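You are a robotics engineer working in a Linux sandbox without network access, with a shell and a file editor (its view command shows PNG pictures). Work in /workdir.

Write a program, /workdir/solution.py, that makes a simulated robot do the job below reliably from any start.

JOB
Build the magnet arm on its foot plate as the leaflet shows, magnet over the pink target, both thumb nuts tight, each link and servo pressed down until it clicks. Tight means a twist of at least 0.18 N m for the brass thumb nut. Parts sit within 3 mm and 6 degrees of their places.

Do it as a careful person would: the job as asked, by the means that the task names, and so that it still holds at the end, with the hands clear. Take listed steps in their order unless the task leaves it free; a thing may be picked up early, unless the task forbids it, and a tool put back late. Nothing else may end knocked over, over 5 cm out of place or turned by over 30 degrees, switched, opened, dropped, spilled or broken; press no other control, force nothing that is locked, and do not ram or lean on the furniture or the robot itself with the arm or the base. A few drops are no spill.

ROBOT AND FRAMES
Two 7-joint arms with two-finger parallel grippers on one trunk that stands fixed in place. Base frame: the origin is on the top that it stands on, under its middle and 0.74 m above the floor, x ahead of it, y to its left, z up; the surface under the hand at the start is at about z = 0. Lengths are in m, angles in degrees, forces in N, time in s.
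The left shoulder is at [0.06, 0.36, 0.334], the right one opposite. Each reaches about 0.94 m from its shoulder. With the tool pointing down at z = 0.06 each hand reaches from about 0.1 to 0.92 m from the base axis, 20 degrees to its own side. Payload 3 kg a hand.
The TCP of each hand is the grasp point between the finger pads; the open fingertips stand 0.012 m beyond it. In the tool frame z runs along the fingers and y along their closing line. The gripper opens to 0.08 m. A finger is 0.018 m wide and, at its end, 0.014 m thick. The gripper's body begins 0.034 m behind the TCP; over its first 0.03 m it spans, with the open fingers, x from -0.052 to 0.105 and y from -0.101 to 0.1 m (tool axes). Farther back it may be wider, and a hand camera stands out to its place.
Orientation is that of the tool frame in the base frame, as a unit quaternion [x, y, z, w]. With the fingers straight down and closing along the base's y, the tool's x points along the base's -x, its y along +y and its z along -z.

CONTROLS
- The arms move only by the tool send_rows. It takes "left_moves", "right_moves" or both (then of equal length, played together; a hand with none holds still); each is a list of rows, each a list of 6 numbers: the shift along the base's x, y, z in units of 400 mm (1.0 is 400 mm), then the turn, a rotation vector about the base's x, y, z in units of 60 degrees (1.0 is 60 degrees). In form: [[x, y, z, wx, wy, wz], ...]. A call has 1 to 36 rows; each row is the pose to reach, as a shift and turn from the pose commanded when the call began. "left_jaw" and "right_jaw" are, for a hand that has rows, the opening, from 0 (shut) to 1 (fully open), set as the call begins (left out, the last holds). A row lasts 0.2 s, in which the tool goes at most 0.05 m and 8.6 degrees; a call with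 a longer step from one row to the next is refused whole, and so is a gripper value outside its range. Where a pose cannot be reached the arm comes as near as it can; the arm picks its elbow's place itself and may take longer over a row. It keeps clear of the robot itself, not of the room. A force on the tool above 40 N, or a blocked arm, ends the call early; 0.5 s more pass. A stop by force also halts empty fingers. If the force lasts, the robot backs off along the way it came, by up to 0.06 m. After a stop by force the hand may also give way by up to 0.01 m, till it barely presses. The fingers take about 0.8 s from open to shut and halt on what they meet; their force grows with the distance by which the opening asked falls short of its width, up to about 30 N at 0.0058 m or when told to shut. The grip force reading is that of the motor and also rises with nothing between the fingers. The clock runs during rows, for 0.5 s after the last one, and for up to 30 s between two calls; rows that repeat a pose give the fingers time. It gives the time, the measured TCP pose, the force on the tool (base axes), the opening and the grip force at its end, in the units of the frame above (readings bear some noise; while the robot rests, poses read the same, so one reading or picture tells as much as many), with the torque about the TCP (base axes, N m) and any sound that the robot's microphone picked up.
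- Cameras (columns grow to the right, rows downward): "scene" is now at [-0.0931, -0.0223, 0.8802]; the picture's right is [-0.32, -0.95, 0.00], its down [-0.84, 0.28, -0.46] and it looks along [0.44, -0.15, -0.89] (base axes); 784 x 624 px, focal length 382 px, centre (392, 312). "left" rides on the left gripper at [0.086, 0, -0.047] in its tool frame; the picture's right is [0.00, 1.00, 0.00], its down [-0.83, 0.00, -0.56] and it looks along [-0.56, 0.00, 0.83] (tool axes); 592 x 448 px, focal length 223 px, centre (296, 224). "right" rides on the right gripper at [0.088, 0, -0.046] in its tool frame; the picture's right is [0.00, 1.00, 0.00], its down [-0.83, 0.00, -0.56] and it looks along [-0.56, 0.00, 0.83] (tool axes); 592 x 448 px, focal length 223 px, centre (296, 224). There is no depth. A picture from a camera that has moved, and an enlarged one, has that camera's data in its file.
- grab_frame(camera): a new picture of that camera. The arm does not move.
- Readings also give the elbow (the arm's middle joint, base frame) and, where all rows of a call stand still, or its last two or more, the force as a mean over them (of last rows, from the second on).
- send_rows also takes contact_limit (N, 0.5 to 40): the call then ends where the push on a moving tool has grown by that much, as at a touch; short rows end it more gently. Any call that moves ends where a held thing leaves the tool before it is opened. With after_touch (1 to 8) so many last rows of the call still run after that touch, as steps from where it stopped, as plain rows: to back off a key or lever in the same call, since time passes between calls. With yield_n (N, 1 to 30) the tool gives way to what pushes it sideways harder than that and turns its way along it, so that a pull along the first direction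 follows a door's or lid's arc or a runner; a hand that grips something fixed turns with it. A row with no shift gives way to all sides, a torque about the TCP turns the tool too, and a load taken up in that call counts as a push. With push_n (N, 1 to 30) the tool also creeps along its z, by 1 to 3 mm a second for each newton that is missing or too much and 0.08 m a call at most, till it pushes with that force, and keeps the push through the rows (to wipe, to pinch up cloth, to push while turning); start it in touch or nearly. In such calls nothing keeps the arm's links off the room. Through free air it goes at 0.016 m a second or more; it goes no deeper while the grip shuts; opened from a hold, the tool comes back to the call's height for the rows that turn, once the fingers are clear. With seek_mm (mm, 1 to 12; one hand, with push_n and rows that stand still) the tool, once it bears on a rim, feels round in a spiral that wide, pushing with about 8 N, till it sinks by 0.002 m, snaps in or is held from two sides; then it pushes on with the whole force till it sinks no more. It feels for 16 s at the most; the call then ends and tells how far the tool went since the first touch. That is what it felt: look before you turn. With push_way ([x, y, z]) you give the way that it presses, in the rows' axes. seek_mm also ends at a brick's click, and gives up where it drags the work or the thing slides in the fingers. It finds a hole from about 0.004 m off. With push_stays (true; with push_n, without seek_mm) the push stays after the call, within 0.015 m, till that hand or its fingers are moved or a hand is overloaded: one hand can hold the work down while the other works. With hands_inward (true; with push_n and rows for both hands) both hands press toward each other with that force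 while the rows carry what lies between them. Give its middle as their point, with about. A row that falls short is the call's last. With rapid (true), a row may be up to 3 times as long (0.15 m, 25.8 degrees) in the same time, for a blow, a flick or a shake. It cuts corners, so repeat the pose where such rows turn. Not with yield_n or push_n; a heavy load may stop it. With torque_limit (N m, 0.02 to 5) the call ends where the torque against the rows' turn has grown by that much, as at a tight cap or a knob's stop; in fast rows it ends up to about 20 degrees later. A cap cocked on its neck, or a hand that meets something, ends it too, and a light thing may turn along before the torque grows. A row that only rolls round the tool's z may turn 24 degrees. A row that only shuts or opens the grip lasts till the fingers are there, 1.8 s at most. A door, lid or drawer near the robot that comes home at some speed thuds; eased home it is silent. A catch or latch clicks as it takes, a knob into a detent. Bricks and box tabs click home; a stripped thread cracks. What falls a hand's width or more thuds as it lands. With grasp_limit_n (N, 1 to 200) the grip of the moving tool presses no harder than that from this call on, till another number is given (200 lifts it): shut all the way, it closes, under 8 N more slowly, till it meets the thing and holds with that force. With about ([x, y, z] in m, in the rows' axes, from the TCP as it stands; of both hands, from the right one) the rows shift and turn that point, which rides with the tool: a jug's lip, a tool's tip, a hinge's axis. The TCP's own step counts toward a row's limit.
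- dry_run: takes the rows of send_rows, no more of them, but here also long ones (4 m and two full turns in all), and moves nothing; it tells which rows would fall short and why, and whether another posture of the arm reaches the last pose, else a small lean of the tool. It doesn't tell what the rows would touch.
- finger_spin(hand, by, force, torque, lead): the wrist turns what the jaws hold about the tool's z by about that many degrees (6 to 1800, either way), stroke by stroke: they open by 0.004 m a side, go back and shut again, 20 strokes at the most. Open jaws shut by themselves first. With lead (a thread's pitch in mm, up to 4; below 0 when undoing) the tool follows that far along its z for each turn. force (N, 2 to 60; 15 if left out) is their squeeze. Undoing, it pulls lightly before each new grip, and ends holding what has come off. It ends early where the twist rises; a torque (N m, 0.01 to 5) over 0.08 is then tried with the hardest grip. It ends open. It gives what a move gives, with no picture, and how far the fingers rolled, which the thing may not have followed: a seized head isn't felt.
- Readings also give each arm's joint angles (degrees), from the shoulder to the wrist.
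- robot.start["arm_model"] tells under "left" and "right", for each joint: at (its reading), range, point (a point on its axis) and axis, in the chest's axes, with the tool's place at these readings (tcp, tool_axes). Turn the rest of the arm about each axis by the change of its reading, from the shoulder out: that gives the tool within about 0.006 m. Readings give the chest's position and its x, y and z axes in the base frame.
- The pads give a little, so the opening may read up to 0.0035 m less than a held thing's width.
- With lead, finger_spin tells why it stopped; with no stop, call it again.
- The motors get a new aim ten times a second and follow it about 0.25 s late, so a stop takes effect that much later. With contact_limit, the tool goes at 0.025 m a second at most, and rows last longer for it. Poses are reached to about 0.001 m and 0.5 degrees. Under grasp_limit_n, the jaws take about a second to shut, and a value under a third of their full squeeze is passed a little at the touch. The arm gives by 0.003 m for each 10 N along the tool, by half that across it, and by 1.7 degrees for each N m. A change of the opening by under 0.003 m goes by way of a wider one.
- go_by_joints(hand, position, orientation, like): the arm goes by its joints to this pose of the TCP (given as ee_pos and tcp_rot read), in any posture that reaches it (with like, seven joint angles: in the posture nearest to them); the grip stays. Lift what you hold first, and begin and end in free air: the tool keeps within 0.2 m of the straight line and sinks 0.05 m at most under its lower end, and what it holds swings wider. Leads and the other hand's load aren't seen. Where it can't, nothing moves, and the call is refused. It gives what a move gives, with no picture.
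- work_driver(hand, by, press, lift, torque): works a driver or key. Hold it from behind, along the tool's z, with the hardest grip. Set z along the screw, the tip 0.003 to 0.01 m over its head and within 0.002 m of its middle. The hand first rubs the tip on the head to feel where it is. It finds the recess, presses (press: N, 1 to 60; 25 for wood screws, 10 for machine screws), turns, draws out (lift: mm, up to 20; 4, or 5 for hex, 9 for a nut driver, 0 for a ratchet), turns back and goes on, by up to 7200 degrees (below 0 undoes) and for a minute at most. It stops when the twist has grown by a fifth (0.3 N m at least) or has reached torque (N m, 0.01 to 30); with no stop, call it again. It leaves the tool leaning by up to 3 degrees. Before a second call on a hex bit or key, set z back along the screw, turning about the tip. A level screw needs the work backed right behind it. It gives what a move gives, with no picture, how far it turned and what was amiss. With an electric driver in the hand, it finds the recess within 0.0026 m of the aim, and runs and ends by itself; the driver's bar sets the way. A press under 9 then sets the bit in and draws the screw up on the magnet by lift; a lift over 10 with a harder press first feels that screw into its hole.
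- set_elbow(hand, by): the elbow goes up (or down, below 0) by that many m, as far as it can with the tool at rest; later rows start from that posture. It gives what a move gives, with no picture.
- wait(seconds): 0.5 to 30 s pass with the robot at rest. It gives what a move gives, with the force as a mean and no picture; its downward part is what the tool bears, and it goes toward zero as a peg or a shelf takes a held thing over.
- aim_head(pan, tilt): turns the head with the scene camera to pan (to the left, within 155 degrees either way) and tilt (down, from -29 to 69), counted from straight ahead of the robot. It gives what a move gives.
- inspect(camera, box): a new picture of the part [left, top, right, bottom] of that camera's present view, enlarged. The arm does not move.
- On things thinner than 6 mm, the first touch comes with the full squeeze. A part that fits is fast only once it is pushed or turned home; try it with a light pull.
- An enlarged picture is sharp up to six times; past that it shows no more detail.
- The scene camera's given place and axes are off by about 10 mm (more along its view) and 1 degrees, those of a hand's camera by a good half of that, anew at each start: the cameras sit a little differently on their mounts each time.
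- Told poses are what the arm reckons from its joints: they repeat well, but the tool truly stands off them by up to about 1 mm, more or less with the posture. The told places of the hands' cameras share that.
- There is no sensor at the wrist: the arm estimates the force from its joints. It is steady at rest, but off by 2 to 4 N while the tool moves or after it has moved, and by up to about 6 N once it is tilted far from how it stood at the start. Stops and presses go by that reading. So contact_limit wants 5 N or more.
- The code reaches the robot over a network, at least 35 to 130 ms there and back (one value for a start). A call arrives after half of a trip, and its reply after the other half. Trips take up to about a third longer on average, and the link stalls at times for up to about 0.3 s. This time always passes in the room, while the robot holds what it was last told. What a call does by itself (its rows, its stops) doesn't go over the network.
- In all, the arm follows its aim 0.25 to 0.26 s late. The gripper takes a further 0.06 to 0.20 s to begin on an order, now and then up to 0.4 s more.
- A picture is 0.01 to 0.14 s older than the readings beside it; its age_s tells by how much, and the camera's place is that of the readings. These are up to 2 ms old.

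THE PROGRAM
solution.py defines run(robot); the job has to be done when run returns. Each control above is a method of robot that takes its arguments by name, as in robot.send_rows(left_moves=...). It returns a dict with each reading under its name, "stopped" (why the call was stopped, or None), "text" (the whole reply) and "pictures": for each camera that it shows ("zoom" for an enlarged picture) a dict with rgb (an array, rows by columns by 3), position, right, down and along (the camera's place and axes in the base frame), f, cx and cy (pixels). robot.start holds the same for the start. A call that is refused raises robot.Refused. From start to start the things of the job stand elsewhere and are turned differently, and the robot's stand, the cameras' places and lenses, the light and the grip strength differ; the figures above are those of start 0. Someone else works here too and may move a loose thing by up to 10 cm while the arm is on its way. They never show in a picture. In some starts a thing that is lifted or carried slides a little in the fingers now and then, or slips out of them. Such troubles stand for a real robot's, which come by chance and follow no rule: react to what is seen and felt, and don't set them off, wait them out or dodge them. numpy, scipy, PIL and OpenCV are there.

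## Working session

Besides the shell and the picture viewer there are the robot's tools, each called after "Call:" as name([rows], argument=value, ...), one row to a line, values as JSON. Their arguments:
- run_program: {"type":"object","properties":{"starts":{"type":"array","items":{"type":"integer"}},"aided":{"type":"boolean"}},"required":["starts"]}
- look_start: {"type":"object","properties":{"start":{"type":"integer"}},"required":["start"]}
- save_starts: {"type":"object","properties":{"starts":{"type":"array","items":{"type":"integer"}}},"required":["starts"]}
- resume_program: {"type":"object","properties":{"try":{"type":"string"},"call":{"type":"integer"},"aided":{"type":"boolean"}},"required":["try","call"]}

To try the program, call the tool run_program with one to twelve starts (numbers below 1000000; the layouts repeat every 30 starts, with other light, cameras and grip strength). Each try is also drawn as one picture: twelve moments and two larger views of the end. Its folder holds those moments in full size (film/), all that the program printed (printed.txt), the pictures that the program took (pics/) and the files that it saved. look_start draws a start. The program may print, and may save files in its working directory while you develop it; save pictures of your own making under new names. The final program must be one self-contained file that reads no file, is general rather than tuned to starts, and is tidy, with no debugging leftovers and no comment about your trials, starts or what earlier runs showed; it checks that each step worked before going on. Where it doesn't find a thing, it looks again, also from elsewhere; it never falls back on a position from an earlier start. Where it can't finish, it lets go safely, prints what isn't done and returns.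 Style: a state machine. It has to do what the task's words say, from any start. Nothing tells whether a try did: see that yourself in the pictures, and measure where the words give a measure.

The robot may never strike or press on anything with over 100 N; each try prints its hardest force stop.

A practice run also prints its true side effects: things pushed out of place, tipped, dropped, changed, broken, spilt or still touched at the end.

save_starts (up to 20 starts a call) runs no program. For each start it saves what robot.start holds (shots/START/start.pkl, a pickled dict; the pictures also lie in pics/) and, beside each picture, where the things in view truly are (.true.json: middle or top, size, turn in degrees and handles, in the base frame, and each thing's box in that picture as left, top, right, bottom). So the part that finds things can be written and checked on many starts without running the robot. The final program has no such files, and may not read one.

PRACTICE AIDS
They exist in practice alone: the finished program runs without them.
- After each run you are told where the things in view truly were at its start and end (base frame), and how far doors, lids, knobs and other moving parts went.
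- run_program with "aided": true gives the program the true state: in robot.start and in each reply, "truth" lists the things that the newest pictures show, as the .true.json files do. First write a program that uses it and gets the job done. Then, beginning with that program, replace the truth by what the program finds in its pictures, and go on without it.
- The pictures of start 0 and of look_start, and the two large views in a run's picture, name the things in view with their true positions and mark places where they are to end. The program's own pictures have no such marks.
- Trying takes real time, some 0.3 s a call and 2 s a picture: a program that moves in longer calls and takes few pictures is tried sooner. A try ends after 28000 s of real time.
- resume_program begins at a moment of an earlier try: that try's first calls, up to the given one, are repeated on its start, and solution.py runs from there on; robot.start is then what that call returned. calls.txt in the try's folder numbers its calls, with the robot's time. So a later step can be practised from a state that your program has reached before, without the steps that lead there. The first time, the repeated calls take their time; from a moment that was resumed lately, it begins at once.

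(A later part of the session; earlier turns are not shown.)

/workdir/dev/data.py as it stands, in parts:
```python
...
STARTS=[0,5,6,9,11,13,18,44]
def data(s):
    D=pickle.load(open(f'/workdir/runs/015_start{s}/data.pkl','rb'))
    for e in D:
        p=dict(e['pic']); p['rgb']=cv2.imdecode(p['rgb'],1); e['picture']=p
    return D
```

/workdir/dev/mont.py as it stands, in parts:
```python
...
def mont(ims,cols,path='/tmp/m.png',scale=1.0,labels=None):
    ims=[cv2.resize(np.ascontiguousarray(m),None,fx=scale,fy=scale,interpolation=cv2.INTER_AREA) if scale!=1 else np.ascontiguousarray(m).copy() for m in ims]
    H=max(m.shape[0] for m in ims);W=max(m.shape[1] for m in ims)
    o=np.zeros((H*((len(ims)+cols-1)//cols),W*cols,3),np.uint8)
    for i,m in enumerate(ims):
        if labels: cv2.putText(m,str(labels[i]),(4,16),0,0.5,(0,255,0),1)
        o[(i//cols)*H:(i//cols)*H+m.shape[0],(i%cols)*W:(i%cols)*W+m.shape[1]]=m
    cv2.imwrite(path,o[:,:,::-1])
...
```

```bash
cd /workdir && cat src/d_parts.py src/e_fitting.py
```

```text
# ---------------------------------------------------------------- the kit (sizes in mm)

def notched(x0, x1, top, axle_x, axle_z, corners):
    """A side plate with a slot, open below, for a servo's axle."""
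    outline = span(x0, x1, 0, top, (0, 0) + corners)
    slot = np.r_[[[axle_x - 7.4, 0]], arc(7.4, axle_x, axle_z, 180, 0, 10), [[axle_x + 7.4, 0]]]
    return np.r_[outline[:8], slot, outline[8:]]


def joint_servo(length, width, height, axle_z, axle_y, label):
    return Shape(
        Prism("black", oblong(length, width), 0, height, soft=0.9),
        Prism("steel", ring(7, 0, axle_z), -axle_y, axle_y, "y", soft=0.4),
        Prism("black", ring(2.1, 0, axle_z, 16), -axle_y - 0.1, axle_y + 0.1, "y"),
        Prism("white", span(*label), -length / 2 - 0.1, length / 2 + 0.1, "x"))


PLATE = Shape(
    Prism("wood", span(-72, 172.2, -49.9, 49.9), 0, 12, soft=0.4),
    Prism("pink", ring(24.1, 137.3, sides=48), 12, 12.1, holes=[ring(15.2, 137.3, sides=48)]),
    Prism("pink", ring(6, 137.3), 12, 12.1),
    *[Prism("yellow", ring(6.2, x, sides=6, phase=30), 12, 45.4) for x in (-43, 43)],
    *[Prism("steel", ring(2.5, x, sides=16), 45.4, 57.7, soft=1) for x in (-43, 43)],
    *[Prism("steel", ring(4.3, x, y, 16), 12, 12.7, soft=0.3) for x in (-62.3, 162.4) for y in (-40.1, 40.1)])

WOOD_BLOCK = Shape(Prism("wood", oblong(50, 50), 0, 50, holes=[ring(3.4, sides=16)]))


@dataclass
class Grip:
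    """The tool's pose in a part's frame, the width between the pads, and how much less it is liked."""
    pose: np.ndarray
    width: float
    cost: float = 0.0


def grips(x, z, width, yaws, cost=0.0):
    return [Grip(tool_down((x * MM, 0, z * MM), yaw), width * MM, cost) for yaw in yaws]


ALONG, ACROSS, ANY_WAY = (0, 180), (90, 270), range(0, 360, 30)


@dataclass(eq=False)
class Kind:
    """A kind of part. Its frame stands on its foot; `folds` is how often it repeats in a turn (0: round)."""
    name: str
    folds: int
    shape: Shape
    grips: list


BASE_SERVO = Kind("base servo", 2, Shape(
    Prism("black", oblong(46, 32), 0, 38, soft=0.9),
    Prism("black", oblong(104.2, 22, radius=5.2), 32.5, 36, holes=[ring(2.8, x, sides=20) for x in (-43, 43)]),
    Prism("steel", ring(11.1), 38, 40.1),
    Prism("steel", oblong(14, 8), 40.1, 47, soft=0.8),
), grips(0, 27, 32, ALONG) + grips(0, 38, 32, ALONG, cost=2) + grips(0, 53, 14, ACROSS, cost=5))

NUT = Kind("brass thumb nut", 18, Shape(
    Prism("yellow", ring(6.5), 0, 5, holes=[ring(2.8, sides=20)], soft=0.5),
    Prism("yellow", ring(1, sides=36) * np.tile([[13.1], [12.4]], (18, 1)), 5, 16, holes=[ring(2.8, sides=20)]),
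), grips(0, 17.5, 26, ANY_WAY))

TURNTABLE = Kind("grey turntable", 2, Shape(
    Prism("grey", ring(27.5, sides=40), 0, 9, holes=[oblong(14.7, 8.7)]),
    Prism("grey", oblong(42.3, 34.2), 9, 21, holes=[oblong(37.3, 29.3)]),
), grips(0, 22.5, 34.8, ALONG) + grips(0, 14, 55, (-45, -25, 25, 45, 135, 155, 205, 225), cost=3))

SHOULDER_SERVO = Kind("shoulder servo", 2, joint_servo(36, 28, 52, 38, 18.4, (-11.2, 11.2, 20.6, 32)),
                      grips(0, 40, 36, ACROSS) + grips(0, 40, 36.8, ALONG, cost=3))

RED_LINK = Kind("red link", 2, Shape(
    *[Prism("red", notched(-18, 18, 97, 0, 12, (4.2, 4.2)), 14.4 * s, 17.4 * s, "y") for s in (-1, 1)],
    *[Prism("red", oblong(36, 34.8), low, high) for low, high in ((26.3, 30.5), (60.3, 64.3), (94.1, 97))],
    Prism("red", oblong(36, 34.8), 97, 109, holes=[oblong(30.9, 22.9)], soft=0.6),
), grips(0, 100, 34.8, ALONG) + grips(0, 103, 36, ACROSS, cost=1))

ELBOW_SERVO = Kind("elbow servo", 2, joint_servo(30, 22, 42, 31, 15.5, (-8.1, 8.1, 15.7, 27.1)),
                   grips(0, 31, 30, ACROSS) + grips(0, 31, 31, ALONG, cost=3))

YELLOW_LINK = Kind("yellow link", 1, Shape(
    *[Prism("yellow", notched(-71, 71, 24, -41, 10, (4.8, 0)), 11.4 * s, 14.45 * s, "y") for s in (-1, 1)],
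    Prism("yellow", oblong(142, 28.9), 21, 24),
    Prism("yellow", oblong(17.8, 11.8, 57), 24, 35.8, soft=0.7),
), grips(-22, 16, 28.8, [180]) + grips(-22, 16, 28.8, [0], cost=3))

BRACKET = Kind("blue magnet bracket", 1, Shape(
    Prism("blue", span(-34.5, 34.5, -15, 15, (7.9, 0, 0, 7.9)), 0, 12,
          holes=[oblong(18.9, 12.9, -19.5), ring(9.5, 19.5)]),
), grips(-17, 14, 30, ALONG))

COIL = Kind("red magnet coil", 0, Shape(
    Prism("white", ring(8.6), 0, 2.7, soft=0.4),
    Prism("red", ring(8.85), 2.7, 42.2),
    Prism("white", ring(13.65), 42.2, 52.6, holes=[ring(3.2, sides=20)], soft=0.4),
), grips(0, 56, 27, ANY_WAY))

CORE = Kind("steel magnet core", 6, Shape(
    Prism("steel", ring(3, sides=20), 0, 75),
    Prism("steel", ring(7.55, sides=6, phase=30), 75, 85.8, soft=0.4),
), grips(0, 89, 13, range(30, 390, 60)))

KINDS = (BASE_SERVO, NUT, TURNTABLE, SHOULDER_SERVO, RED_LINK, ELBOW_SERVO, YELLOW_LINK, BRACKET, COIL, CORE)


@dataclass(eq=False)
class Step:
    """A step of the leaflet. The part seats at (x, z) of the part of step `on` after sliding `depth` down."""
    kind: Kind
    on: int
    x: float
    z: float
    depth: float
    finish: str = "set"

    @property
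    def seat(self):
        return frame((self.x * MM, 0, self.z * MM))


ON_PLATE = -1
LEAFLET = (
    Step(BASE_SERVO, ON_PLATE, 0, 12.7, 12.5),
    Step(NUT, 0, -43, 36, 9, "tighten"),
    Step(NUT, 0, 43, 36, 9, "tighten"),
    Step(TURNTABLE, 0, 0, 40, 7),
    Step(SHOULDER_SERVO, 3, 0, 9, 12, "click"),
    Step(RED_LINK, 4, 0, 26, 26, "click"),
    Step(ELBOW_SERVO, 5, 0, 97, 12, "click"),
    Step(YELLOW_LINK, 6, 41, 21, 21, "click"),
    Step(BRACKET, 7, 76.5, 24, 12),
    Step(COIL, 8, 19.5, -30.2, 42.2),
    Step(CORE, 9, 0, -22.4, 75),
)


# ---------------------------------------------------------------- pictures and pose fitting

class View:
    """A picture with its camera's pose (x right, y down, z along the view)."""

    def __init__(self, picture, correction=np.eye(4)):
        axes = np.array([picture[name] for name in ("right", "down", "along")]).T
        self.told = frame(picture["position"], Rotation.from_matrix(axes).as_matrix())
        self.pose = self.told @ correction
        self.rgb = picture["rgb"]
        self.f, self.centre = picture["f"], np.array([picture["cx"], picture["cy"]]) - 0.5
        self.size = np.array(self.rgb.shape[1::-1])
        self.smooth = cv2.GaussianBlur(self.rgb.astype(np.float32), (0, 0), 1.0)
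        self.brightness = float(np.median(self.smooth[::4, ::4]))

    @property
    def eye(self):
        return self.pose[:3, 3]

    def pixels(self, points):
        local = (np.asarray(points) - self.eye) @ self.pose[:3, :3]
        return self.centre + self.f * local[..., :2] / np.maximum(local[..., 2:], 1e-3)

    def shows(self, pixels, margin=0):
        return ((pixels >= margin) & (pixels < self.size - 1 - margin)).all(-1)

    def scale(self, point):
        """Pixels for each metre at a point."""
        return self.f / max((point - self.eye) @ self.pose[:3, 2], 1e-3)

    def box_around(self, points, margin):
        """The part of this picture, in its own proportions, that shows the points."""
        pixels = np.clip(self.pixels(points), 0, self.size)
        low, high = pixels.min(0), pixels.max(0)
        extent = high - low + 2 * margin * self.scale(np.mean(points, 0))
        half = self.size * np.clip((extent / self.size).max(), 1 / 6, 1) / 2
        middle = np.clip((low + high) / 2, half, self.size - half)
        return np.r_[middle - half, middle + half]

    def on_level(self, pixels, height):
        """Where the pixels' rays meet a level plane."""
        flat = (np.asarray(pixels, float) - self.centre) / self.f
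        rays = np.concatenate([flat, np.ones_like(flat[..., :1])], -1) @ self.pose[:3, :3].T
        return self.eye + rays * (height - self.eye[2]) / np.minimum(rays[..., 2:], -1e-3)


def sample(image, pixels):
    pixels = pixels.astype(np.float32)
    return cv2.remap(image, pixels[..., 0], pixels[..., 1], cv2.INTER_LINEAR, borderMode=cv2.BORDER_REPLICATE)


@dataclass
class Fit:
    pose: np.ndarray
    score: float = 0.0
    weight: np.ndarray = field(default_factory=lambda: np.zeros((6, 6)))
    count: int = 0


class EdgeMatch:
    """A shape's visible edge points in a view, with the picture's edges found across each."""

    def __init__(self, view, shape, pose, reach, blockers=(), most=900):
        every = max(1, int(len(shape.points) / (3 * most)), int(2.5 / (view.scale(pose[:3, 3]) * shape.STEP)))
        chosen, points = shape.seen_from(carry(inverse(pose), view.eye), every)
        world = carry(pose, points)
        wanted = view.shows(view.pixels(world), 3)
        for other, place in blockers:
            back = inverse(place)
            nearer = world[wanted] + 0.3 * MM * unit(view.eye - world[wanted])
            wanted[wanted] = ~other.hides(carry(back, nearer), carry(back, view.eye))
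        self.view, self.chosen, self.points = view, chosen[wanted], points[wanted]
        self.origin = view.pixels(world[wanted])
        step = view.pixels(carry(pose, self.points + 0.1 * MM * shape.tangents[self.chosen])) - self.origin
        self.across = unit(step)[:, ::-1] * (1, -1)
        if len(self.points):
            self.find_edges(int(reach) + 2, unit(step))

    def find_edges(self, reach, along):
        offsets = np.arange(-reach - 1, reach + 2)
        lines = self.origin[:, None] + offsets[:, None] * self.across[:, None]
        taps = [sample(self.view.smooth, lines + shift * along[:, None]) for shift in (-2, 0, 2)]
        profile = sum(taps) / 3
        slope = np.linalg.norm(profile[:, 2:] - profile[:, :-2], axis=2) / 2
        drift = np.linalg.norm(taps[2] - taps[0], axis=2)[:, 2:-2] / 4
        left, mid, right = slope[:, :-2], slope[:, 1:-1], slope[:, 2:]
        peak = (mid > left) & (mid >= right)
        self.offsets = offsets[2:-2] + 0.5 * (left - right) / np.minimum(left - 2 * mid + right, -1e-9) * peak
        faint = 0.02 * (profile[:, 2:-2].mean(2) + 0.25 * self.view.brightness + 5)
        self.strength = peak * mid ** 2 / (mid ** 2 + faint ** 2 + (3 * drift) ** 2)

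    def shifts(self, pose):
        return dot(self.view.pixels(carry(pose, self.points)) - self.origin, self.across)

    def pull(self, pose, width):
        """For each point: how far the picture's edge lies from it (pixels), and how much that counts."""
        apart = self.offsets - self.shifts(pose)[:, None]
        votes = self.strength * np.exp(-0.5 * (apart / width) ** 2)
        total = votes.sum(1)
        return (votes * apart).sum(1) / (total + 1e-9), total / (total + 0.35)

    def slopes(self, pose):
        """Change of each point's shift with a small motion of the shape in its own frame."""
        to_camera = inverse(self.view.pose) @ pose
        local = carry(to_camera, self.points)
        gradient = np.c_[self.across, -dot(self.across, local[:, :2]) / local[:, 2]] * self.view.f / local[:, 2:]
        gradient = gradient @ to_camera[:3, :3]
        return np.c_[gradient, np.cross(self.points, gradient)]

    def score(self, pose, width):
        apart = self.offsets - self.shifts(pose)[:, None]
        return float((self.strength * np.exp(-0.5 * (apart / width) ** 2)).max(1).mean())


def stiffness(pose, shift, tilt, axes=np.eye(3)):
    """A prior on a pose: spreads of its shift (mm) and turn (degrees) along `axes`, in its own frame."""
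    own = pose[:3, :3].T @ axes
    prior = np.zeros((6, 6))
    prior[:3, :3] = own @ np.diag((np.array(shift) * MM) ** -2.0) @ own.T
    prior[3:, 3:] = own @ np.diag(np.radians(tilt) ** -2.0) @ own.T
    return prior


def fit_pose(view, shape, guess, reach, prior, blockers=(), most=900):
    """Moves a shape until its edges lie on the picture's, searching `reach` metres around the guess."""
    pose, scale = guess, view.scale(carry(guess, shape.middle))
    width = max(reach * scale / 1.5, 1.5)
    widths = list(np.geomspace(width, 1.2, 2 + int(math.log(width / 1.2) / math.log(1.8))))
    for width in widths:
        match = EdgeMatch(view, shape, pose, 3 * width, blockers, most if width < 3 else most // 2)
        if len(match.points) < 15:
            return Fit(guess)
        for _ in range(6):
            error, trust = match.pull(pose, width)
            slopes = match.slopes(pose)
            weight = trust * min(1.0, 60 / len(trust)) / (0.5 * width) ** 2
            normal = slopes.T @ (weight[:, None] * slopes)
            step = np.linalg.solve(normal + prior, slopes.T @ (weight * error) - prior @ untwist(inverse(guess) @ pose))
            pose = pose @ twist(step)
    return Fit(pose, match.score(pose, max(1.0, 0.2 * MM * scale)), normal, len(trust))
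```

```bash
cd /workdir && cat src/f_rig.py src/g_planner.py
```

```text
# ---------------------------------------------------------------- the robot

class Trouble(Exception):
    """Something did not go as planned; the state machine looks again and decides anew."""


class Rig:
    """The robot's calls, with its newest readings."""

    def __init__(self, robot):
        self.robot, self.readings = robot, robot.start
        chest = frame(robot.start["chest position"], np.array(robot.start["chest axes"]).T)
        self.arms = {hand: Arm(self, hand, chest) for hand in HANDS}

    def call(self, control, **arguments):
        try:
            reply = getattr(self.robot, control)(**arguments)
        except self.robot.Refused as refusal:
            raise Trouble(f"{control} was refused: {refusal}") from None
        if "clock" in reply:
            self.readings = reply
        return reply

    def picture(self, camera, box=None):
        if box is None:
            return self.call("grab_frame", camera=camera)["pictures"][camera]
        return self.call("inspect", camera=camera, box=[int(round(edge)) for edge in box])["pictures"]["zoom"]


class Arm:
    """One arm with its gripper and camera."""

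    def __init__(self, rig, hand, chest):
        self.rig, self.hand = rig, hand
        self.kinematics = Kinematics(rig.readings["arm_model"][hand], chest)
        self.lens = View(rig.readings["pictures"][hand])
        self.mount = inverse(self.pose) @ self.lens.told
        self.correction = np.eye(4)

    def read(self, name):
        return np.array(self.rig.readings[f"{self.hand}_{name}"])

    @property
    def pose(self):
        return frame(self.read("ee_pos"), Rotation.from_quat(self.read("tcp_rot")).as_matrix())

    @property
    def joints(self):
        return self.read("joint angles")

    @property
    def width(self):
        return float(self.read("grip_width"))

    def rows(self, rows, jaw=None, **options):
        """Sends rows of shifts (m) and rotation vectors (radians) in the base's axes."""
        options[f"{self.hand}_moves"] = (np.array(rows) / np.repeat([0.4, math.pi / 3], 3)).tolist()
        if jaw is not None:
            options[f"{self.hand}_jaw"] = float(np.clip(jaw / 0.08, 0, 1))
        return self.rig.call("send_rows", **options)

    def way_to(self, pose):
        here = self.pose
        return np.r_[pose[:3, 3] - here[:3, 3], Rotation.from_matrix(pose[:3, :3] @ here[:3, :3].T).as_rotvec()]

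    def shift(self, way, speed=0.15, hold=0, **options):
        """Goes straight by a shift and turn, then stands still for `hold` rows."""
        way = np.r_[way, 0, 0, 0][:6]
        count = max(1, math.ceil(np.linalg.norm(way[:3]) / (0.2 * speed)), math.ceil(np.linalg.norm(way[3:]) / 0.14))
        pieces = math.ceil(count / (36 - hold))
        for _ in range(pieces):
            shares = np.r_[np.linspace(0, 1, math.ceil(count / pieces) + 1)[1:], np.ones(hold)]
            reply = self.rows(shares[:, None] * way / pieces, **options)
            if reply["stopped"]:
                break
        return reply

    def glide(self, pose, speed=0.15, **options):
        """Goes straight through free air to a pose."""
        reply = self.shift(self.way_to(pose), speed, **options)
        distance, angle = gap(self.pose, pose)
        if reply["stopped"] or distance > 0.012 or angle > 5:
            raise Trouble(f"the {self.hand} hand did not get through: {reply['stopped']}")

    def settle(self, pose):
        """Trims the tool's pose until the readings agree with it."""
        for _ in range(4):
            distance, angle = gap(self.pose, pose)
            if distance < 0.2 * MM and angle < 0.15:
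                break
            self.glide(pose, 0.05, hold=1)

    def swing(self, joints, pose):
        """Goes by the joints to a posture."""
        reply = self.rig.call("go_by_joints", hand=self.hand, position=pose[:3, 3].tolist(), like=joints.tolist(),
                              orientation=Rotation.from_matrix(pose[:3, :3]).as_quat().tolist())
        if reply["stopped"]:
            raise Trouble(f"the {self.hand} arm was stopped: {reply['stopped']}")

    def jaws(self, width, **options):
        return self.rows([np.zeros(6)], jaw=width, **options)

    def look(self, points=None, margin=0.0):
        """A picture of the hand's camera, enlarged on some points if given."""
        box = None
        if points is not None:
            self.lens.pose = self.pose @ self.mount @ self.correction
            box = self.lens.box_around(points, margin)
        return View(self.rig.picture(self.hand, box), self.correction)


# ---------------------------------------------------------------- keeping clear of things

def box_distance(points, low, high):
    """Distance from each point to a box, below zero inside it."""
    beyond = np.maximum(np.array(low) * MM - points, points - np.array(high) * MM)
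    return np.linalg.norm(np.maximum(beyond, 0), axis=1) + np.minimum(beyond.max(1), 0)


def rod_distance(points, a, b):
    share = np.clip((points - a) @ (b - a) / max(dot(b - a, b - a), 1e-9), 0, 1)
    return np.linalg.norm(points - a - share[:, None] * (b - a), axis=1)


def gripper_boxes(opening):
    """The gripper in its tool frame (mm), for one side of the closing line: fingertip, finger, body, camera, wrist."""
    half = opening / MM / 2
    return (((-9, half, -10), (9, half + 14, 12)), ((-11, half, -34), (11, half + 27, -10)),
            ((-36, -1, -110), (36, 101, -34)), ((-53, -1, -110), (106, 28, -34)), ((-55, -1, -300), (55, 55, -110)))


def finger_shape(opening):
    """The fingers as things that hide what lies behind them, somewhat enlarged."""
    half = opening / MM / 2 - 1
    return Fingers(*[Prism("black", span(-wide, wide, *sorted((side * half, side * (half + thick)))), low, high)
                     for side in (-1, 1) for wide, thick, low, high in ((11, 18, -10, 14), (13, 32, -34, -6))],
                   Prism("white", oblong(68, 204), -100, -33))


class Fingers(Shape):
    """Prisms that only hide things, so they need no edge points."""

    def __init__(self, *prisms):
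        self.prisms = prisms


@dataclass
class Load:
    """What a hand holds: its shape and its pose in the tool frame."""
    shape: Shape
    pose: np.ndarray


class Space:
    """Points on everything that an arm has to keep clear of, and the side wall."""

    def __init__(self, points, wall):
        self.points, self.wall = points, wall

    def near(self, centre, radius):
        return self.points[(np.abs(self.points - centre) < radius).all(1)]

    def hand_room(self, pose, opening, load=None):
        """How far the gripper and its load stay from the things, the table and the wall."""
        points = self.near(pose[:3, 3] - 0.1 * pose[:3, 2], 0.24)
        local = carry(inverse(pose), points)
        local[:, 1] = np.abs(local[:, 1])
        room, corners = 0.1, []
        for low, high in gripper_boxes(opening):
            room = min(room, box_distance(local, low, high).min(initial=1.0))
            corners += [(x, y, high[2]) for x in (low[0], high[0]) for y in (-high[1], high[1])]
        corners = carry(pose, np.array(corners) * MM)
        if load:
            local = carry(inverse(pose @ load.pose), points)
            room = min(room, box_distance(local, load.shape.low / MM, load.shape.high / MM).min(initial=1.0))
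        return min(room, corners[:, 2].min() + 0.01, corners[:, 1].min() - self.wall)

    def wall_room(self, places):
        """For the joints' places of many postures: how far each arm stays from the side wall."""
        return (places[:, [2, 3, 4], 1] - (0.085, 0.12, 0.12)).min(1) - self.wall

    def arm_room(self, places, pose):
        """How far wrist and forearm stay from the things and the wall."""
        elbow, wrist, flange = places[3], places[4], places[6]
        points = self.points[self.points[:, 2] > min(elbow[2], wrist[2]) - 0.13]
        sideways = 0.07 * unit(np.cross(pose[:3, 2], flange - wrist))
        rods = ((wrist - sideways, wrist + sideways, 0.06), (wrist, elbow, 0.07))
        room = min(rod_distance(points, a, b).min(initial=1.0) - radius for a, b, radius in rods)
        return min(room, self.wall_room(places[None])[0])


def posture_costs(kinematics, joints, space):
    """How awkward postures are: near their limits, twisted, stretched or close to the wall."""
    places, _ = kinematics.forward(joints)
    margin = np.minimum(joints - kinematics.low, kinematics.high - joints)
    cost = (np.maximum(0, 12 - margin) ** 2).sum(1) / 12 + np.maximum(0, 50 - joints[:, 3]) / 2
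    cost += np.abs(joints[:, [0, 2, 4]]) @ (0.01, 0.03, 0.04) + 30 * np.maximum(0, 0.45 - places[:, 3, 2])
    wall = space.wall_room(places)
    return np.where((margin.min(1) > 2) & (wall > 0), cost + 200 * np.maximum(0, 0.02 - wall), np.inf)


def stroke_postures(kinematics, low, high, space, near=None):
    """The best pair of like postures for the two ends of a straight stroke: (cost, at low, at high) or None."""
    ends = [kinematics.postures(pose) for pose in (low, high)]
    if not all(map(len, ends)):
        return None
    apart = np.abs(ends[0][:, None] - ends[1]).max(2)
    cost = posture_costs(kinematics, ends[0], space)[:, None] + 0.5 * posture_costs(kinematics, ends[1], space)
    if near is not None:
        cost = cost + 0.01 * np.abs(ends[1] - near).max(1)
    cost = np.where(apart < 20 + 300 * gap(low, high)[0], cost + 0.02 * apart, np.inf)
    i, j = np.unravel_index(cost.argmin(), cost.shape)
    return (cost[i, j], ends[0][i], ends[1][j]) if np.isfinite(cost[i, j]) else None


def nearest_posture(kinematics, pose, joints, space):
    options = kinematics.postures(pose)
    if not len(options):
        return None
    cost = posture_costs(kinematics, options, space) + 0.15 * np.abs(options - joints).max(1)
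    return options[cost.argmin()] if np.isfinite(cost.min()) else None


def path_room(kinematics, first, last, space, opening, load):
    """The least room along a joint-wise straight way, its two ends left out."""
    count = 4 + int(np.abs(last - first).max() / 6)
    places, poses = kinematics.forward(np.linspace(first, last, count)[1:-1])
    room = 1.0
    for at, pose in zip(places, poses):
        room = min(room, space.hand_room(pose, opening, load), space.arm_room(at, pose) + 0.015)
        if load:
            room = min(room, carry(pose @ load.pose, load.shape.corners)[:, 2].min())
        if room < 0.012:
            break
    return room


def travel(arm, goal, joints, space, load=None):
    """Takes the hand to a pose and posture: up, across by the joints, and down, all clear of the things."""
    kinematics, start, opening = arm.kinematics, arm.pose, arm.width
    if gap(start, goal)[0] < 0.04 and np.abs(arm.joints - joints).max() < 15:
        return arm.glide(goal, 0.1)
    lowest = min(start[2, 3], goal[2, 3])
    for level in lowest + np.array([0, 0.04, 0.08, 0.12, 0.17, 0.22, 0.28, 0.35]):
        ends = [raised(pose, max(0, level - pose[2, 3])) for pose in (start, goal)]
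        first = arm.joints if level <= start[2, 3] else nearest_posture(kinematics, ends[0], arm.joints, space)
        last = joints if level <= goal[2, 3] else nearest_posture(kinematics, ends[1], joints, space)
        if first is None or last is None or np.abs(last - joints).max() > 70:
            continue
        shafts = [raised(pose, h) for pose, end in zip((start, goal), ends)
                  for h in np.arange(0.03, end[2, 3] - pose[2, 3], 0.03)]
        if (path_room(kinematics, first, last, space, opening, load) >= 0.012
                and all(space.hand_room(pose, opening, load) > 0.002 for pose in shafts)):
            break
    else:
        raise Trouble(f"no clear way for the {arm.hand} arm")
    if level > start[2, 3]:
        arm.glide(ends[0])
    hops = np.linspace(first, last, 1 + math.ceil(max(np.abs(last - first)[:6].max(), 1) / 45))[1:]
    for hop, pose in zip(hops[:-1], kinematics.forward(hops)[1]):
        arm.swing(hop, pose)
    arm.swing(last, ends[1])
    if level > goal[2, 3]:
        arm.glide(goal)
```

```bash
cd /workdir && cat dev/e4.py dev/e4a.py dev/mk2.sh dev/data.py dev/vis.py dev/mont.py dev/show.py dev/lay.py; ls runs shots
```

```text
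import pickle
np.set_printoptions(precision=2,suppress=True,linewidth=200)
def extra(r): return [l[:150] for l in r['text'].split('\n') if not l.startswith(('left_','right_','chest','head','clock','left j','right j'))]
REC=[]
def rec(tag,arm,view,items):
    REC.append(dict(tag=tag,cam=arm.hand,rgb=cv2.imencode('.png',view.rgb)[1],told=view.told,pose=view.pose,f=view.f,centre=view.centre,tool=arm.pose,items=[(n,f.pose,f.score) for n,f in items]))
def mm(T): s=untwist(T); return (s[:3]*1000).round(2),np.degrees(s[3:]).round(2)
class J:
    def __init__(s,robot,plate):
        s.rig=Rig(robot); s.plate=plate; s.built=[]; s.cal=[]; s.loose=[]
        for t in robot.start['truth']:
            for k in KINDS:
                if k.name==t['name']: s.loose.append([k,frame(t['centre'][:2]+[t['foot_top_z'][0]])@turn('z',t['yaw'])])
        c=[p for k,p in s.loose if k is CORE]; s.block=frame(list(c[0][:2,3])+[0])@turn('z',heading(c[0])) if c else None
    def space(s,skip=None,built=True):
        Y,Z=np.meshgrid(np.arange(-.25,.8,.01),np.arange(0,.27,.01)); P=[np.c_[.495+Z.ravel()*.5,Y.ravel(),Z.ravel()],carry(s.plate,PLATE.cloud)]
        P+=[carry(p,k.shape.cloud) for k,p in s.loose if p is not skip]+[carry(p,st.kind.shape.cloud) for st,p in zip(LEAFLET,s.built)]
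        if s.block is not None: P.append(carry(s.block,WOOD_BLOCK.cloud))
        return Space(np.concatenate(P),-0.515)
    def go(s,a,T,low=None,load=None,skip=None):
        sp=s.space(skip); b=stroke_postures(a.kinematics,T if low is None else low,T,sp,a.joints); travel(a,T,b[2],sp,load)
    def park(s,a): s.go(a,tool_down([0.42,0.38 if a.hand=='left' else -0.33,0.62],180))
    def calibrate(s,a):
        obs=[]; p0=s.plate; first=not s.cal; s.cal.append(a.hand)
        az=math.degrees(math.atan2(*(s.plate[:2,3]-a.kinematics.shoulder[:2])[::-1]))+180+(45 if a.hand=='right' else -45)
        for x,yaw in ((.12,-120),(.05,0),(.05,120),(-.02,120)):
            p=carry(s.plate,[x,0,.16]); s.go(a,tool_down(p,az+yaw)); v=a.look(carry(s.plate,PLATE.corners),.02)
            F=fit_pose(v,PLATE,s.plate,.014,stiffness(s.plate,(15,15,15),(2,2,2))); rec('cal',a,v,[('plate',F)])
            if F.score<.5: print('bad view',F.score); continue
            obs.append((v.told,inverse(v.pose)@F.pose)); mid=frame(PLATE.middle); sg=.005 if first else .001
            def res(x):
                P=p0@twist([x[6],x[7],0,0,0,x[8]])
                return np.concatenate([untwist(inverse(P@mid)@t@twist(x[:6])@f@mid)/np.repeat([.0004,.002],3) for t,f in obs]+[x/[.008,.008,.008,.015,.015,.015,sg,sg,.1]])
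            o=least_squares(res,np.zeros(9),x_scale=.001); x=o.x; a.correction=twist(x[:6]); s.plate=p0@twist([x[6],x[7],0,0,0,x[8]])
            print('cal',a.hand,round(F.score,2),mm(a.correction),s.plate[:2,3]*1000,round(heading(s.plate),2),round(o.cost,1))
    def seat(s,i):
        st=LEAFLET[i]; return (s.plate if st.on<0 else s.built[st.on])@st.seat
    def pick(s,i,hands=HANDS,near=None):
        st=LEAFLET[i];k=st.kind
        item=min([e for e in s.loose if e[0] is k],key=lambda e:0 if near is None else np.hypot(*(e[1][:2,3]-near))); P=item[1]; sp=s.space(P); best=None
        n=12 if k is NUT else k.folds or 12
        for hand in hands:
          a=s.rig.arms[hand]
          for g in k.grips:
           for roll in (0,-8,8,-15,15):
            T=P@g.pose@turn('x',roll); room=min(sp.hand_room(T@frame([0,0,-h]),g.width+.02) for h in(0,.03,.06))
            if room<.003: continue
            b=stroke_postures(a.kinematics,T,raised(T,.1),sp,a.joints)
            if b is None: continue
            for j in range(n):
                U=s.seat(i)@turn('z',360*j/n)@g.pose; r2=sp.hand_room(U,g.width+.01); b2=stroke_postures(a.kinematics,U,raised(U,st.depth*MM+.04),sp,b[2])
                if b2 is None or r2<0: continue
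                c=g.cost+b[0]+b2[0]+max(0,.012-room)*500+(max(0,.004-r2)*500)+abs(roll)*.7
                if best is None or c<best[0]: best=(c,g,j,room,r2,hand,roll)
            if room>.012: break
        c,g,j,room,r2,hand,roll=best; print('plan',k.name,hand,round(c,1),round(heading(g.pose)),j,round(room,4),round(r2,4),'roll',roll)
        a=s.rig.arms[hand]; o=s.rig.arms['left' if hand=='right' else 'right']
        if o.pose[2,3]<.55: s.park(o)
        G=g.pose@turn('x',roll); T=P@G; a.jaws(min(.08,g.width+.022)); s.go(a,T@frame([0,0,-.09]),T)
        v=a.look(carry(P,k.shape.corners),.012); F=fit_pose(v,k.shape,P,.004,stiffness(P,(4,4,.5),(.2,.2,10 if k is NUT else 3 if k.folds else .01)),[(finger_shape(a.width),a.pose)]+([(WOOD_BLOCK,s.block)] if k is CORE else [])); rec('pick',a,v,[(k.name,F)])
        print(' seen',round(F.score,2),mm(inverse(P)@F.pose)); P=F.pose; T=P@G
        a.glide(T@frame([0,0,-.025]),.1); r=a.shift(a.way_to(T),.025,contact_limit=10); print(' down',r['stopped'],mm(inverse(T)@a.pose))
        r=a.jaws(0); print(' width',a.width,a.read('gripper_force'),g.width,a.read('ft_force'),extra(r)); H=inverse(a.pose)@P if not roll else inverse(g.pose)
        s.loose=[e for e in s.loose if e is not item]
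        a.shift([0,0,.06 if k is CORE else .02],.05); a.glide(raised(P@g.pose,.1)); return a,H,j,g
    def save(s,name,*more):
        rob=s.rig.robot; s.rig.robot=None; pickle.dump((s,more),open(f'ck_{name}.pkl','wb')); s.rig.robot=rob; print('CK',name,s.rig.readings['clock'],CALLS[0])
def load(robot,path):
    s,more=pickle.load(open(path,'rb')); s.rig.robot=robot
    if 'clock' in robot.start: s.rig.readings=robot.start
    for e in s.loose: e[0]=[k for k in KINDS if k.name==e[0].name][0]
    return s,more
CALLS=[0]
_call=Rig.call
def _c(self,control,**kw):
    CALLS[0]+=1; return _call(self,control,**kw)
Rig.call=_c
class J(J):
    def held(s,a,k,H,v):
        G=a.pose@H; return fit_pose(v,k.shape,G,.003,stiffness(G,(1.5,.7,.7),(.5,1.5,10 if k is NUT else .7),a.pose[:3,:3]),[(finger_shape(a.width),a.pose)])
    def align(s,i,a,H,j):
        st=LEAFLET[i];k=st.kind; n=12 if k is NUT else k.folds or 12; sym=turn('z',360*j/n)
        U=s.seat(i)@sym@inverse(H); look=raised(U,st.depth*MM+.03)@frame([-.015,0,0]); s.go(a,look,U,Load(k.shape,H)); a.shift([0,0,0])
        base,B=(PLATE,s.plate) if st.on<0 else (LEAFLET[st.on].kind.shape,s.built[st.on])
        v=a.look(np.r_[carry(a.pose@H,k.shape.corners),carry(s.seat(i),k.shape.corners)],.012)
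        F=s.held(a,k,H,v); H2=inverse(a.pose)@F.pose
        others=[(x.kind.shape,p) for x,p in zip(LEAFLET,s.built) if p is not B]+([(PLATE,s.plate)] if st.on>=0 else [])
        G=fit_pose(v,base,B,.002,stiffness(B,(1.5,1.5,.5),(.3,.3,1)),[(finger_shape(a.width),a.pose),(k.shape,F.pose)]+others)
        rec('align',a,v,[(k.name,F),('plate' if st.on<0 else LEAFLET[st.on].kind.name,G)])
        print(' held',round(F.score,2),mm(inverse(H)@H2),'base',round(G.score,2),G.count,mm(inverse(B)@G.pose))
        return G.pose@st.seat@sym@inverse(H2),H2
    def say(s,tag,a,r,U): print('  ',tag,round(r['clock'],1),'off',*mm(frame(rotation=s.plate[:3,:3].T)@frame(a.pose[:3,3]-U[:3,3],a.pose[:3,:3]@U[:3,:3].T)@frame(rotation=s.plate[:3,:3])),'F',a.read('ft_force'),'w',a.width,extra(r))
    def insert(s,i,a,U):
        st=LEAFLET[i]; pre=raised(U,st.depth*MM+.003); a.glide(raised(pre,.004),.08); a.glide(pre,.05)
        for _ in range(3):
            w=a.way_to(pre)
            if np.linalg.norm(w[:2])<.00025: break
            a.shift(w*.6)
        s.say('pre',a,s.rig.readings,U)
        r=a.shift([0,0,-.009],.008,contact_limit=6); s.say('mouth',a,r,U)
        if r['stopped']:
            r=a.rows([np.zeros(6)]*2,push_n=8,seek_mm=3); s.say('seek',a,r,U)
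        left=a.pose[2,3]-U[2,3]
        if left>.001 and not r['stopped']:
            r=a.shift([0,0,-left-.002],.015,contact_limit=6); s.say('slide',a,r,U)
    def press(s,a,U,ns=(8,14,20,26)):
        for n in ns:
            r=a.rows([np.zeros(6)]*6,push_n=n); s.say(f'push{n}',a,r,U)
            if 'click' in r['text']: break
    def release(s,i,a,g,U):
        st=LEAFLET[i];k=st.kind
        r=a.jaws(min(.08,g.width+.012)); s.say('open',a,r,U); a.shift([0,0,.05],.08); P=s.seat(i)
        v=a.look(carry(P,k.shape.corners),.012); F=fit_pose(v,k.shape,P,.003,stiffness(P,(2,2,2),(2,2,2 if k.folds else .01)),[(finger_shape(a.width),a.pose),(PLATE,s.plate)]+[(x.kind.shape,p) for x,p in zip(LEAFLET,s.built)]); rec('check',a,v,[(k.name,F)])
        print(' check',round(F.score,2),mm(inverse(P)@F.pose),'in plate',mm(inverse(s.plate)@F.pose)); s.built.append(P)
import traceback
def roll(a,deg,jaw,wait,**o):
    n=math.ceil(abs(deg)/23.5); z=a.pose[:3,2]
    return a.rows([np.zeros(6)]*wait+[np.r_[0,0,0,z*math.radians(deg)*(k+1)/n] for k in range(n)],jaw=jaw,**o)
def fetch(j,i,**kw):
    k=LEAFLET[i].kind
    for n in range(3):
        try:
            a,H,jj,g=j.pick(i,**kw); U,H=j.align(i,a,H,jj); return a,g,U
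        except Trouble as e:
            print('TROUBLE',j.rig.readings['clock'],e,extra(j.rig.readings))
            for a in j.rig.arms.values():
                if a.pose[2,3]<.5: a.glide(raised(a.pose,.05)); j.park(a)
            t=[t for t in j.rig.call('grab_frame',camera='scene')['truth'] if t['name']==k.name and t['centre'][2]<.056][0]; print(t)
            if t['tilt']>5: return None,None,None
            j.loose=[e for e in j.loose if e[0] is not k]+[[k,frame(t['centre'][:2]+[t['foot_top_z'][0]])@turn('z',t['yaw'])]]
def run(robot):
    try:
        j,_=load(robot,'/workdir/runs/012_start3/ck_s2.pkl'); CALLS[0]=143; a=j.rig.arms['right']
        def nut():
            r=j.rig.call('grab_frame',camera=a.hand); return [(t['centre'],t['yaw']) for t in r['truth'] if 'brass' in t['name'] and t['centre'][2]>.03]
        def slow(deg,n,**o):
            h=heading(a.pose); r=a.rows([np.r_[0,0,0,0,0,-math.radians(deg)*(k+1)/n] for k in range(n)],**o)
            print('turn',deg,o,round((h-heading(a.pose)+180)%360-180,1),a.read('wrist_torque'),a.width,extra(r),nut())
        for t in (.05,.1,.15): slow(30,10,torque_limit=t); a.shift([0,0,0,0,0,.5])
        a.glide(frame([.354,.037,.0665],a.pose[:3,:3]),.05); a.settle(frame([.354,.037,.0665],a.pose[:3,:3]))
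        for t in (.15,.2,.25,.3,.4,.5,.7):
            a.jaws(0); slow(30,10,torque_limit=t); a.jaws(.036); a.shift([0,0,0,0,0,.3])
        a.shift([0,0,.05])
        for i in range(3,11):
            a,g,U=fetch(j,i); j.save(f'a{i}',a.hand,U,g); j.insert(i,a,U); j.press(a,U,(8,14,20,26) if LEAFLET[i].finish=='click' else (6,)); j.release(i,a,g,U); j.save(f's{i}')
    except Exception: traceback.print_exc()
    finally: pickle.dump(REC,open('rec.pkl','wb'))
cd /workdir; cat src/[a-g]_*.py dev/e4.py > dev/build.py
(echo "import sys; sys.dont_write_bytecode=True; sys.path.insert(0,'/workdir/dev')"; echo "from build import *"; cat $1) > solution.py
from vis import *
STARTS=[0,5,6,9,11,13,18,44]
def data(s):
    D=pickle.load(open(f'/workdir/runs/015_start{s}/data.pkl','rb'))
    for e in D:
        p=dict(e['pic']); p['rgb']=cv2.imdecode(p['rgb'],1); e['picture']=p
    return D
from build import *
from mont import mont
import pickle
np.set_printoptions(precision=3,suppress=True,linewidth=200)
def overlay(view,items,im=None,gain=1.0,col=(0,255,0)):
    im=np.clip(255*(view.rgb/255.)**(1/gain),0,255).astype(np.uint8).copy() if im is None else im
    for shape,pose in items:
        _,p=shape.seen_from(carry(inverse(pose),view.eye))
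        for u in view.pixels(carry(pose,p)):
            x,y=int(round(u[0])),int(round(u[1]))
            if 0<=x<im.shape[1]-1 and 0<=y<im.shape[0]-1: im[y,x]=col; im[y,x+1]=col
    return im
import sys,pickle,numpy as np,cv2
def mont(ims,cols,path='/tmp/m.png',scale=1.0,labels=None):
    ims=[cv2.resize(np.ascontiguousarray(m),None,fx=scale,fy=scale,interpolation=cv2.INTER_AREA) if scale!=1 else np.ascontiguousarray(m).copy() for m in ims]
    H=max(m.shape[0] for m in ims);W=max(m.shape[1] for m in ims)
    o=np.zeros((H*((len(ims)+cols-1)//cols),W*cols,3),np.uint8)
    for i,m in enumerate(ims):
        if labels: cv2.putText(m,str(labels[i]),(4,16),0,0.5,(0,255,0),1)
        o[(i//cols)*H:(i//cols)*H+m.shape[0],(i%cols)*W:(i%cols)*W+m.shape[1]]=m
    cv2.imwrite(path,o[:,:,::-1])
if __name__=='__main__':
    R=pickle.load(open(sys.argv[1],'rb')); idx=[int(a) for a in sys.argv[2].split(',')]
    mont([R[i]['pic']['rgb'] for i in idx],int(sys.argv[3]),scale=float(sys.argv[4]) if len(sys.argv)>4 else 1,labels=idx)
from vis import *
import sys
R=pickle.load(open(sys.argv[1]+'/rec.pkl','rb'))
SH={k.name:k.shape for k in KINDS}; SH['plate']=PLATE; SH['block']=WOOD_BLOCK
def view(e):
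    rgb=cv2.imdecode(e['rgb'],1); t=e['told']
    v=View(dict(rgb=rgb,position=t[:3,3],right=t[:3,0],down=t[:3,1],along=t[:3,2],f=e['f'],cx=e['centre'][0]+.5,cy=e['centre'][1]+.5)); v.pose=e['pose']; return v
if __name__=='__main__':
    if len(sys.argv)<3:
        for i,e in enumerate(R): print(i,e['tag'],e['cam'],[(n,round(s,2)) for n,p,s in e['items']])
    else:
        idx=[int(a) for a in sys.argv[2].split(',')]; ims=[]
        for i in idx:
            e=R[i]; v=view(e); ims.append(overlay(v,[(SH[n],p) for n,p,s in e['items']] if len(sys.argv)<6 else [],gain=1.3))
        mont(ims,int(sys.argv[3]),scale=float(sys.argv[4]),labels=[f"{i} {R[i]['tag']}" for i in idx])
import json,glob,sys
for s in range(20):
    T={}
    for c in ('scene','left','right'):
        for t in json.load(open(f'shots/{s}/pics/000_{c}.true.json'))['things']:
            T[(t['name'],tuple(t['centre']))]=t
    print(s,' '.join(f"{t['name'].split()[0][:4]}{t['name'].split()[-1][:2]}({t['centre'][0]*1000:.0f},{t['centre'][1]*1000:.0f},{t['yaw']:.0f})" for t in sorted(T.values(),key=lambda t:t['name']) if t['name'] not in('drilled wood block',)))
runs:
002_start3
003_start3
004_start3
005_start3
006_start3
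007_start3
008_start3
009_start3
010_start3
011_start3
012_start3
013_start3
015_start0
015_start11
015_start13
015_start18
015_start44
015_start5
015_start6
015_start9

shots:
0
1
10
11
12
13
14
15
16
17
18
19
2
3
4
5
6
7
8
9
```

View /workdir/start0/pics/000_scene.png

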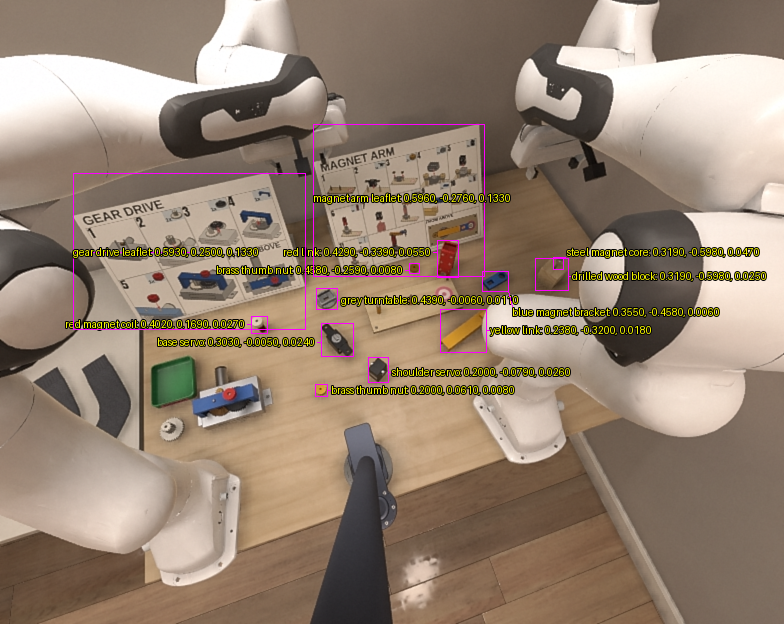

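```bash
cd /workdir/dev && cat > /tmp/a.py <<'E'
from data import *
ims=[]
for s in STARTS[:4]:
    D=data(s); ims.append(D[0]['picture']['rgb'])
mont(ims,2,labels=STARTS[:4])
D=data(0)
for e in D: print(e.keys(), e['picture']['rgb'].shape, round(e['picture']['f']))
for t in D[0]['truth']: print(t)
E
PYTHONPATH=. python3 /tmp/a.py; python3 lay.py; ls ../pics ../runs/015_start0 ../runs/015_start0/pics | head -60
```

```text
../pics:

../runs/015_start0:
calls.txt
data.pkl
film
film.png
pics
printed.txt
solution.py

../runs/015_start0/pics:
000_left.json
000_left.png
000_right.json
000_right.png
000_scene.json
000_scene.png
007_scene.json
007_scene.png
008_zoom.json
008_zoom.png
009_zoom.json
009_zoom.png
010_zoom.json
010_zoom.png
011_zoom.json
011_zoom.png
013_left.json
013_left.png
014_zoom.json
014_zoom.png
015_zoom.json
015_zoom.png
016_zoom.json
016_zoom.png
017_zoom.json
017_zoom.png
021_zoom.json
021_zoom.png
025_left.json
025_left.png
030_right.json
030_right.png
031_zoom.json
031_zoom.png
032_zoom.json
032_zoom.png
033_zoom.json
033_zoom.png
034_zoom.json
034_zoom.png
037_zoom.json
037_zoom.png
042_right.json
042_right.pngTraceback (most recent call last):
  File "/tmp/a.py", line 1, in <module>
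    from data import *
  File "/workdir/dev/data.py", line 1, in <module>
    from vis import *
  File "/workdir/dev/vis.py", line 1, in <module>
    from build import *
  File "/workdir/dev/build.py", line 4, in <module>
    import cv2
ModuleNotFoundError: No module named 'cv2'
Traceback (most recent call last):
  File "/workdir/dev/lay.py", line 5, in <module>
    for t in json.load(open(f'shots/{s}/pics/000_{c}.true.json'))['things']:
                       ~~~~^^^^^^^^^^^^^^^^^^^^^^^^^^^^^^^^^^^^^
FileNotFoundError: [Errno 2] No such file or directory: 'shots/0/pics/000_scene.true.json'
```

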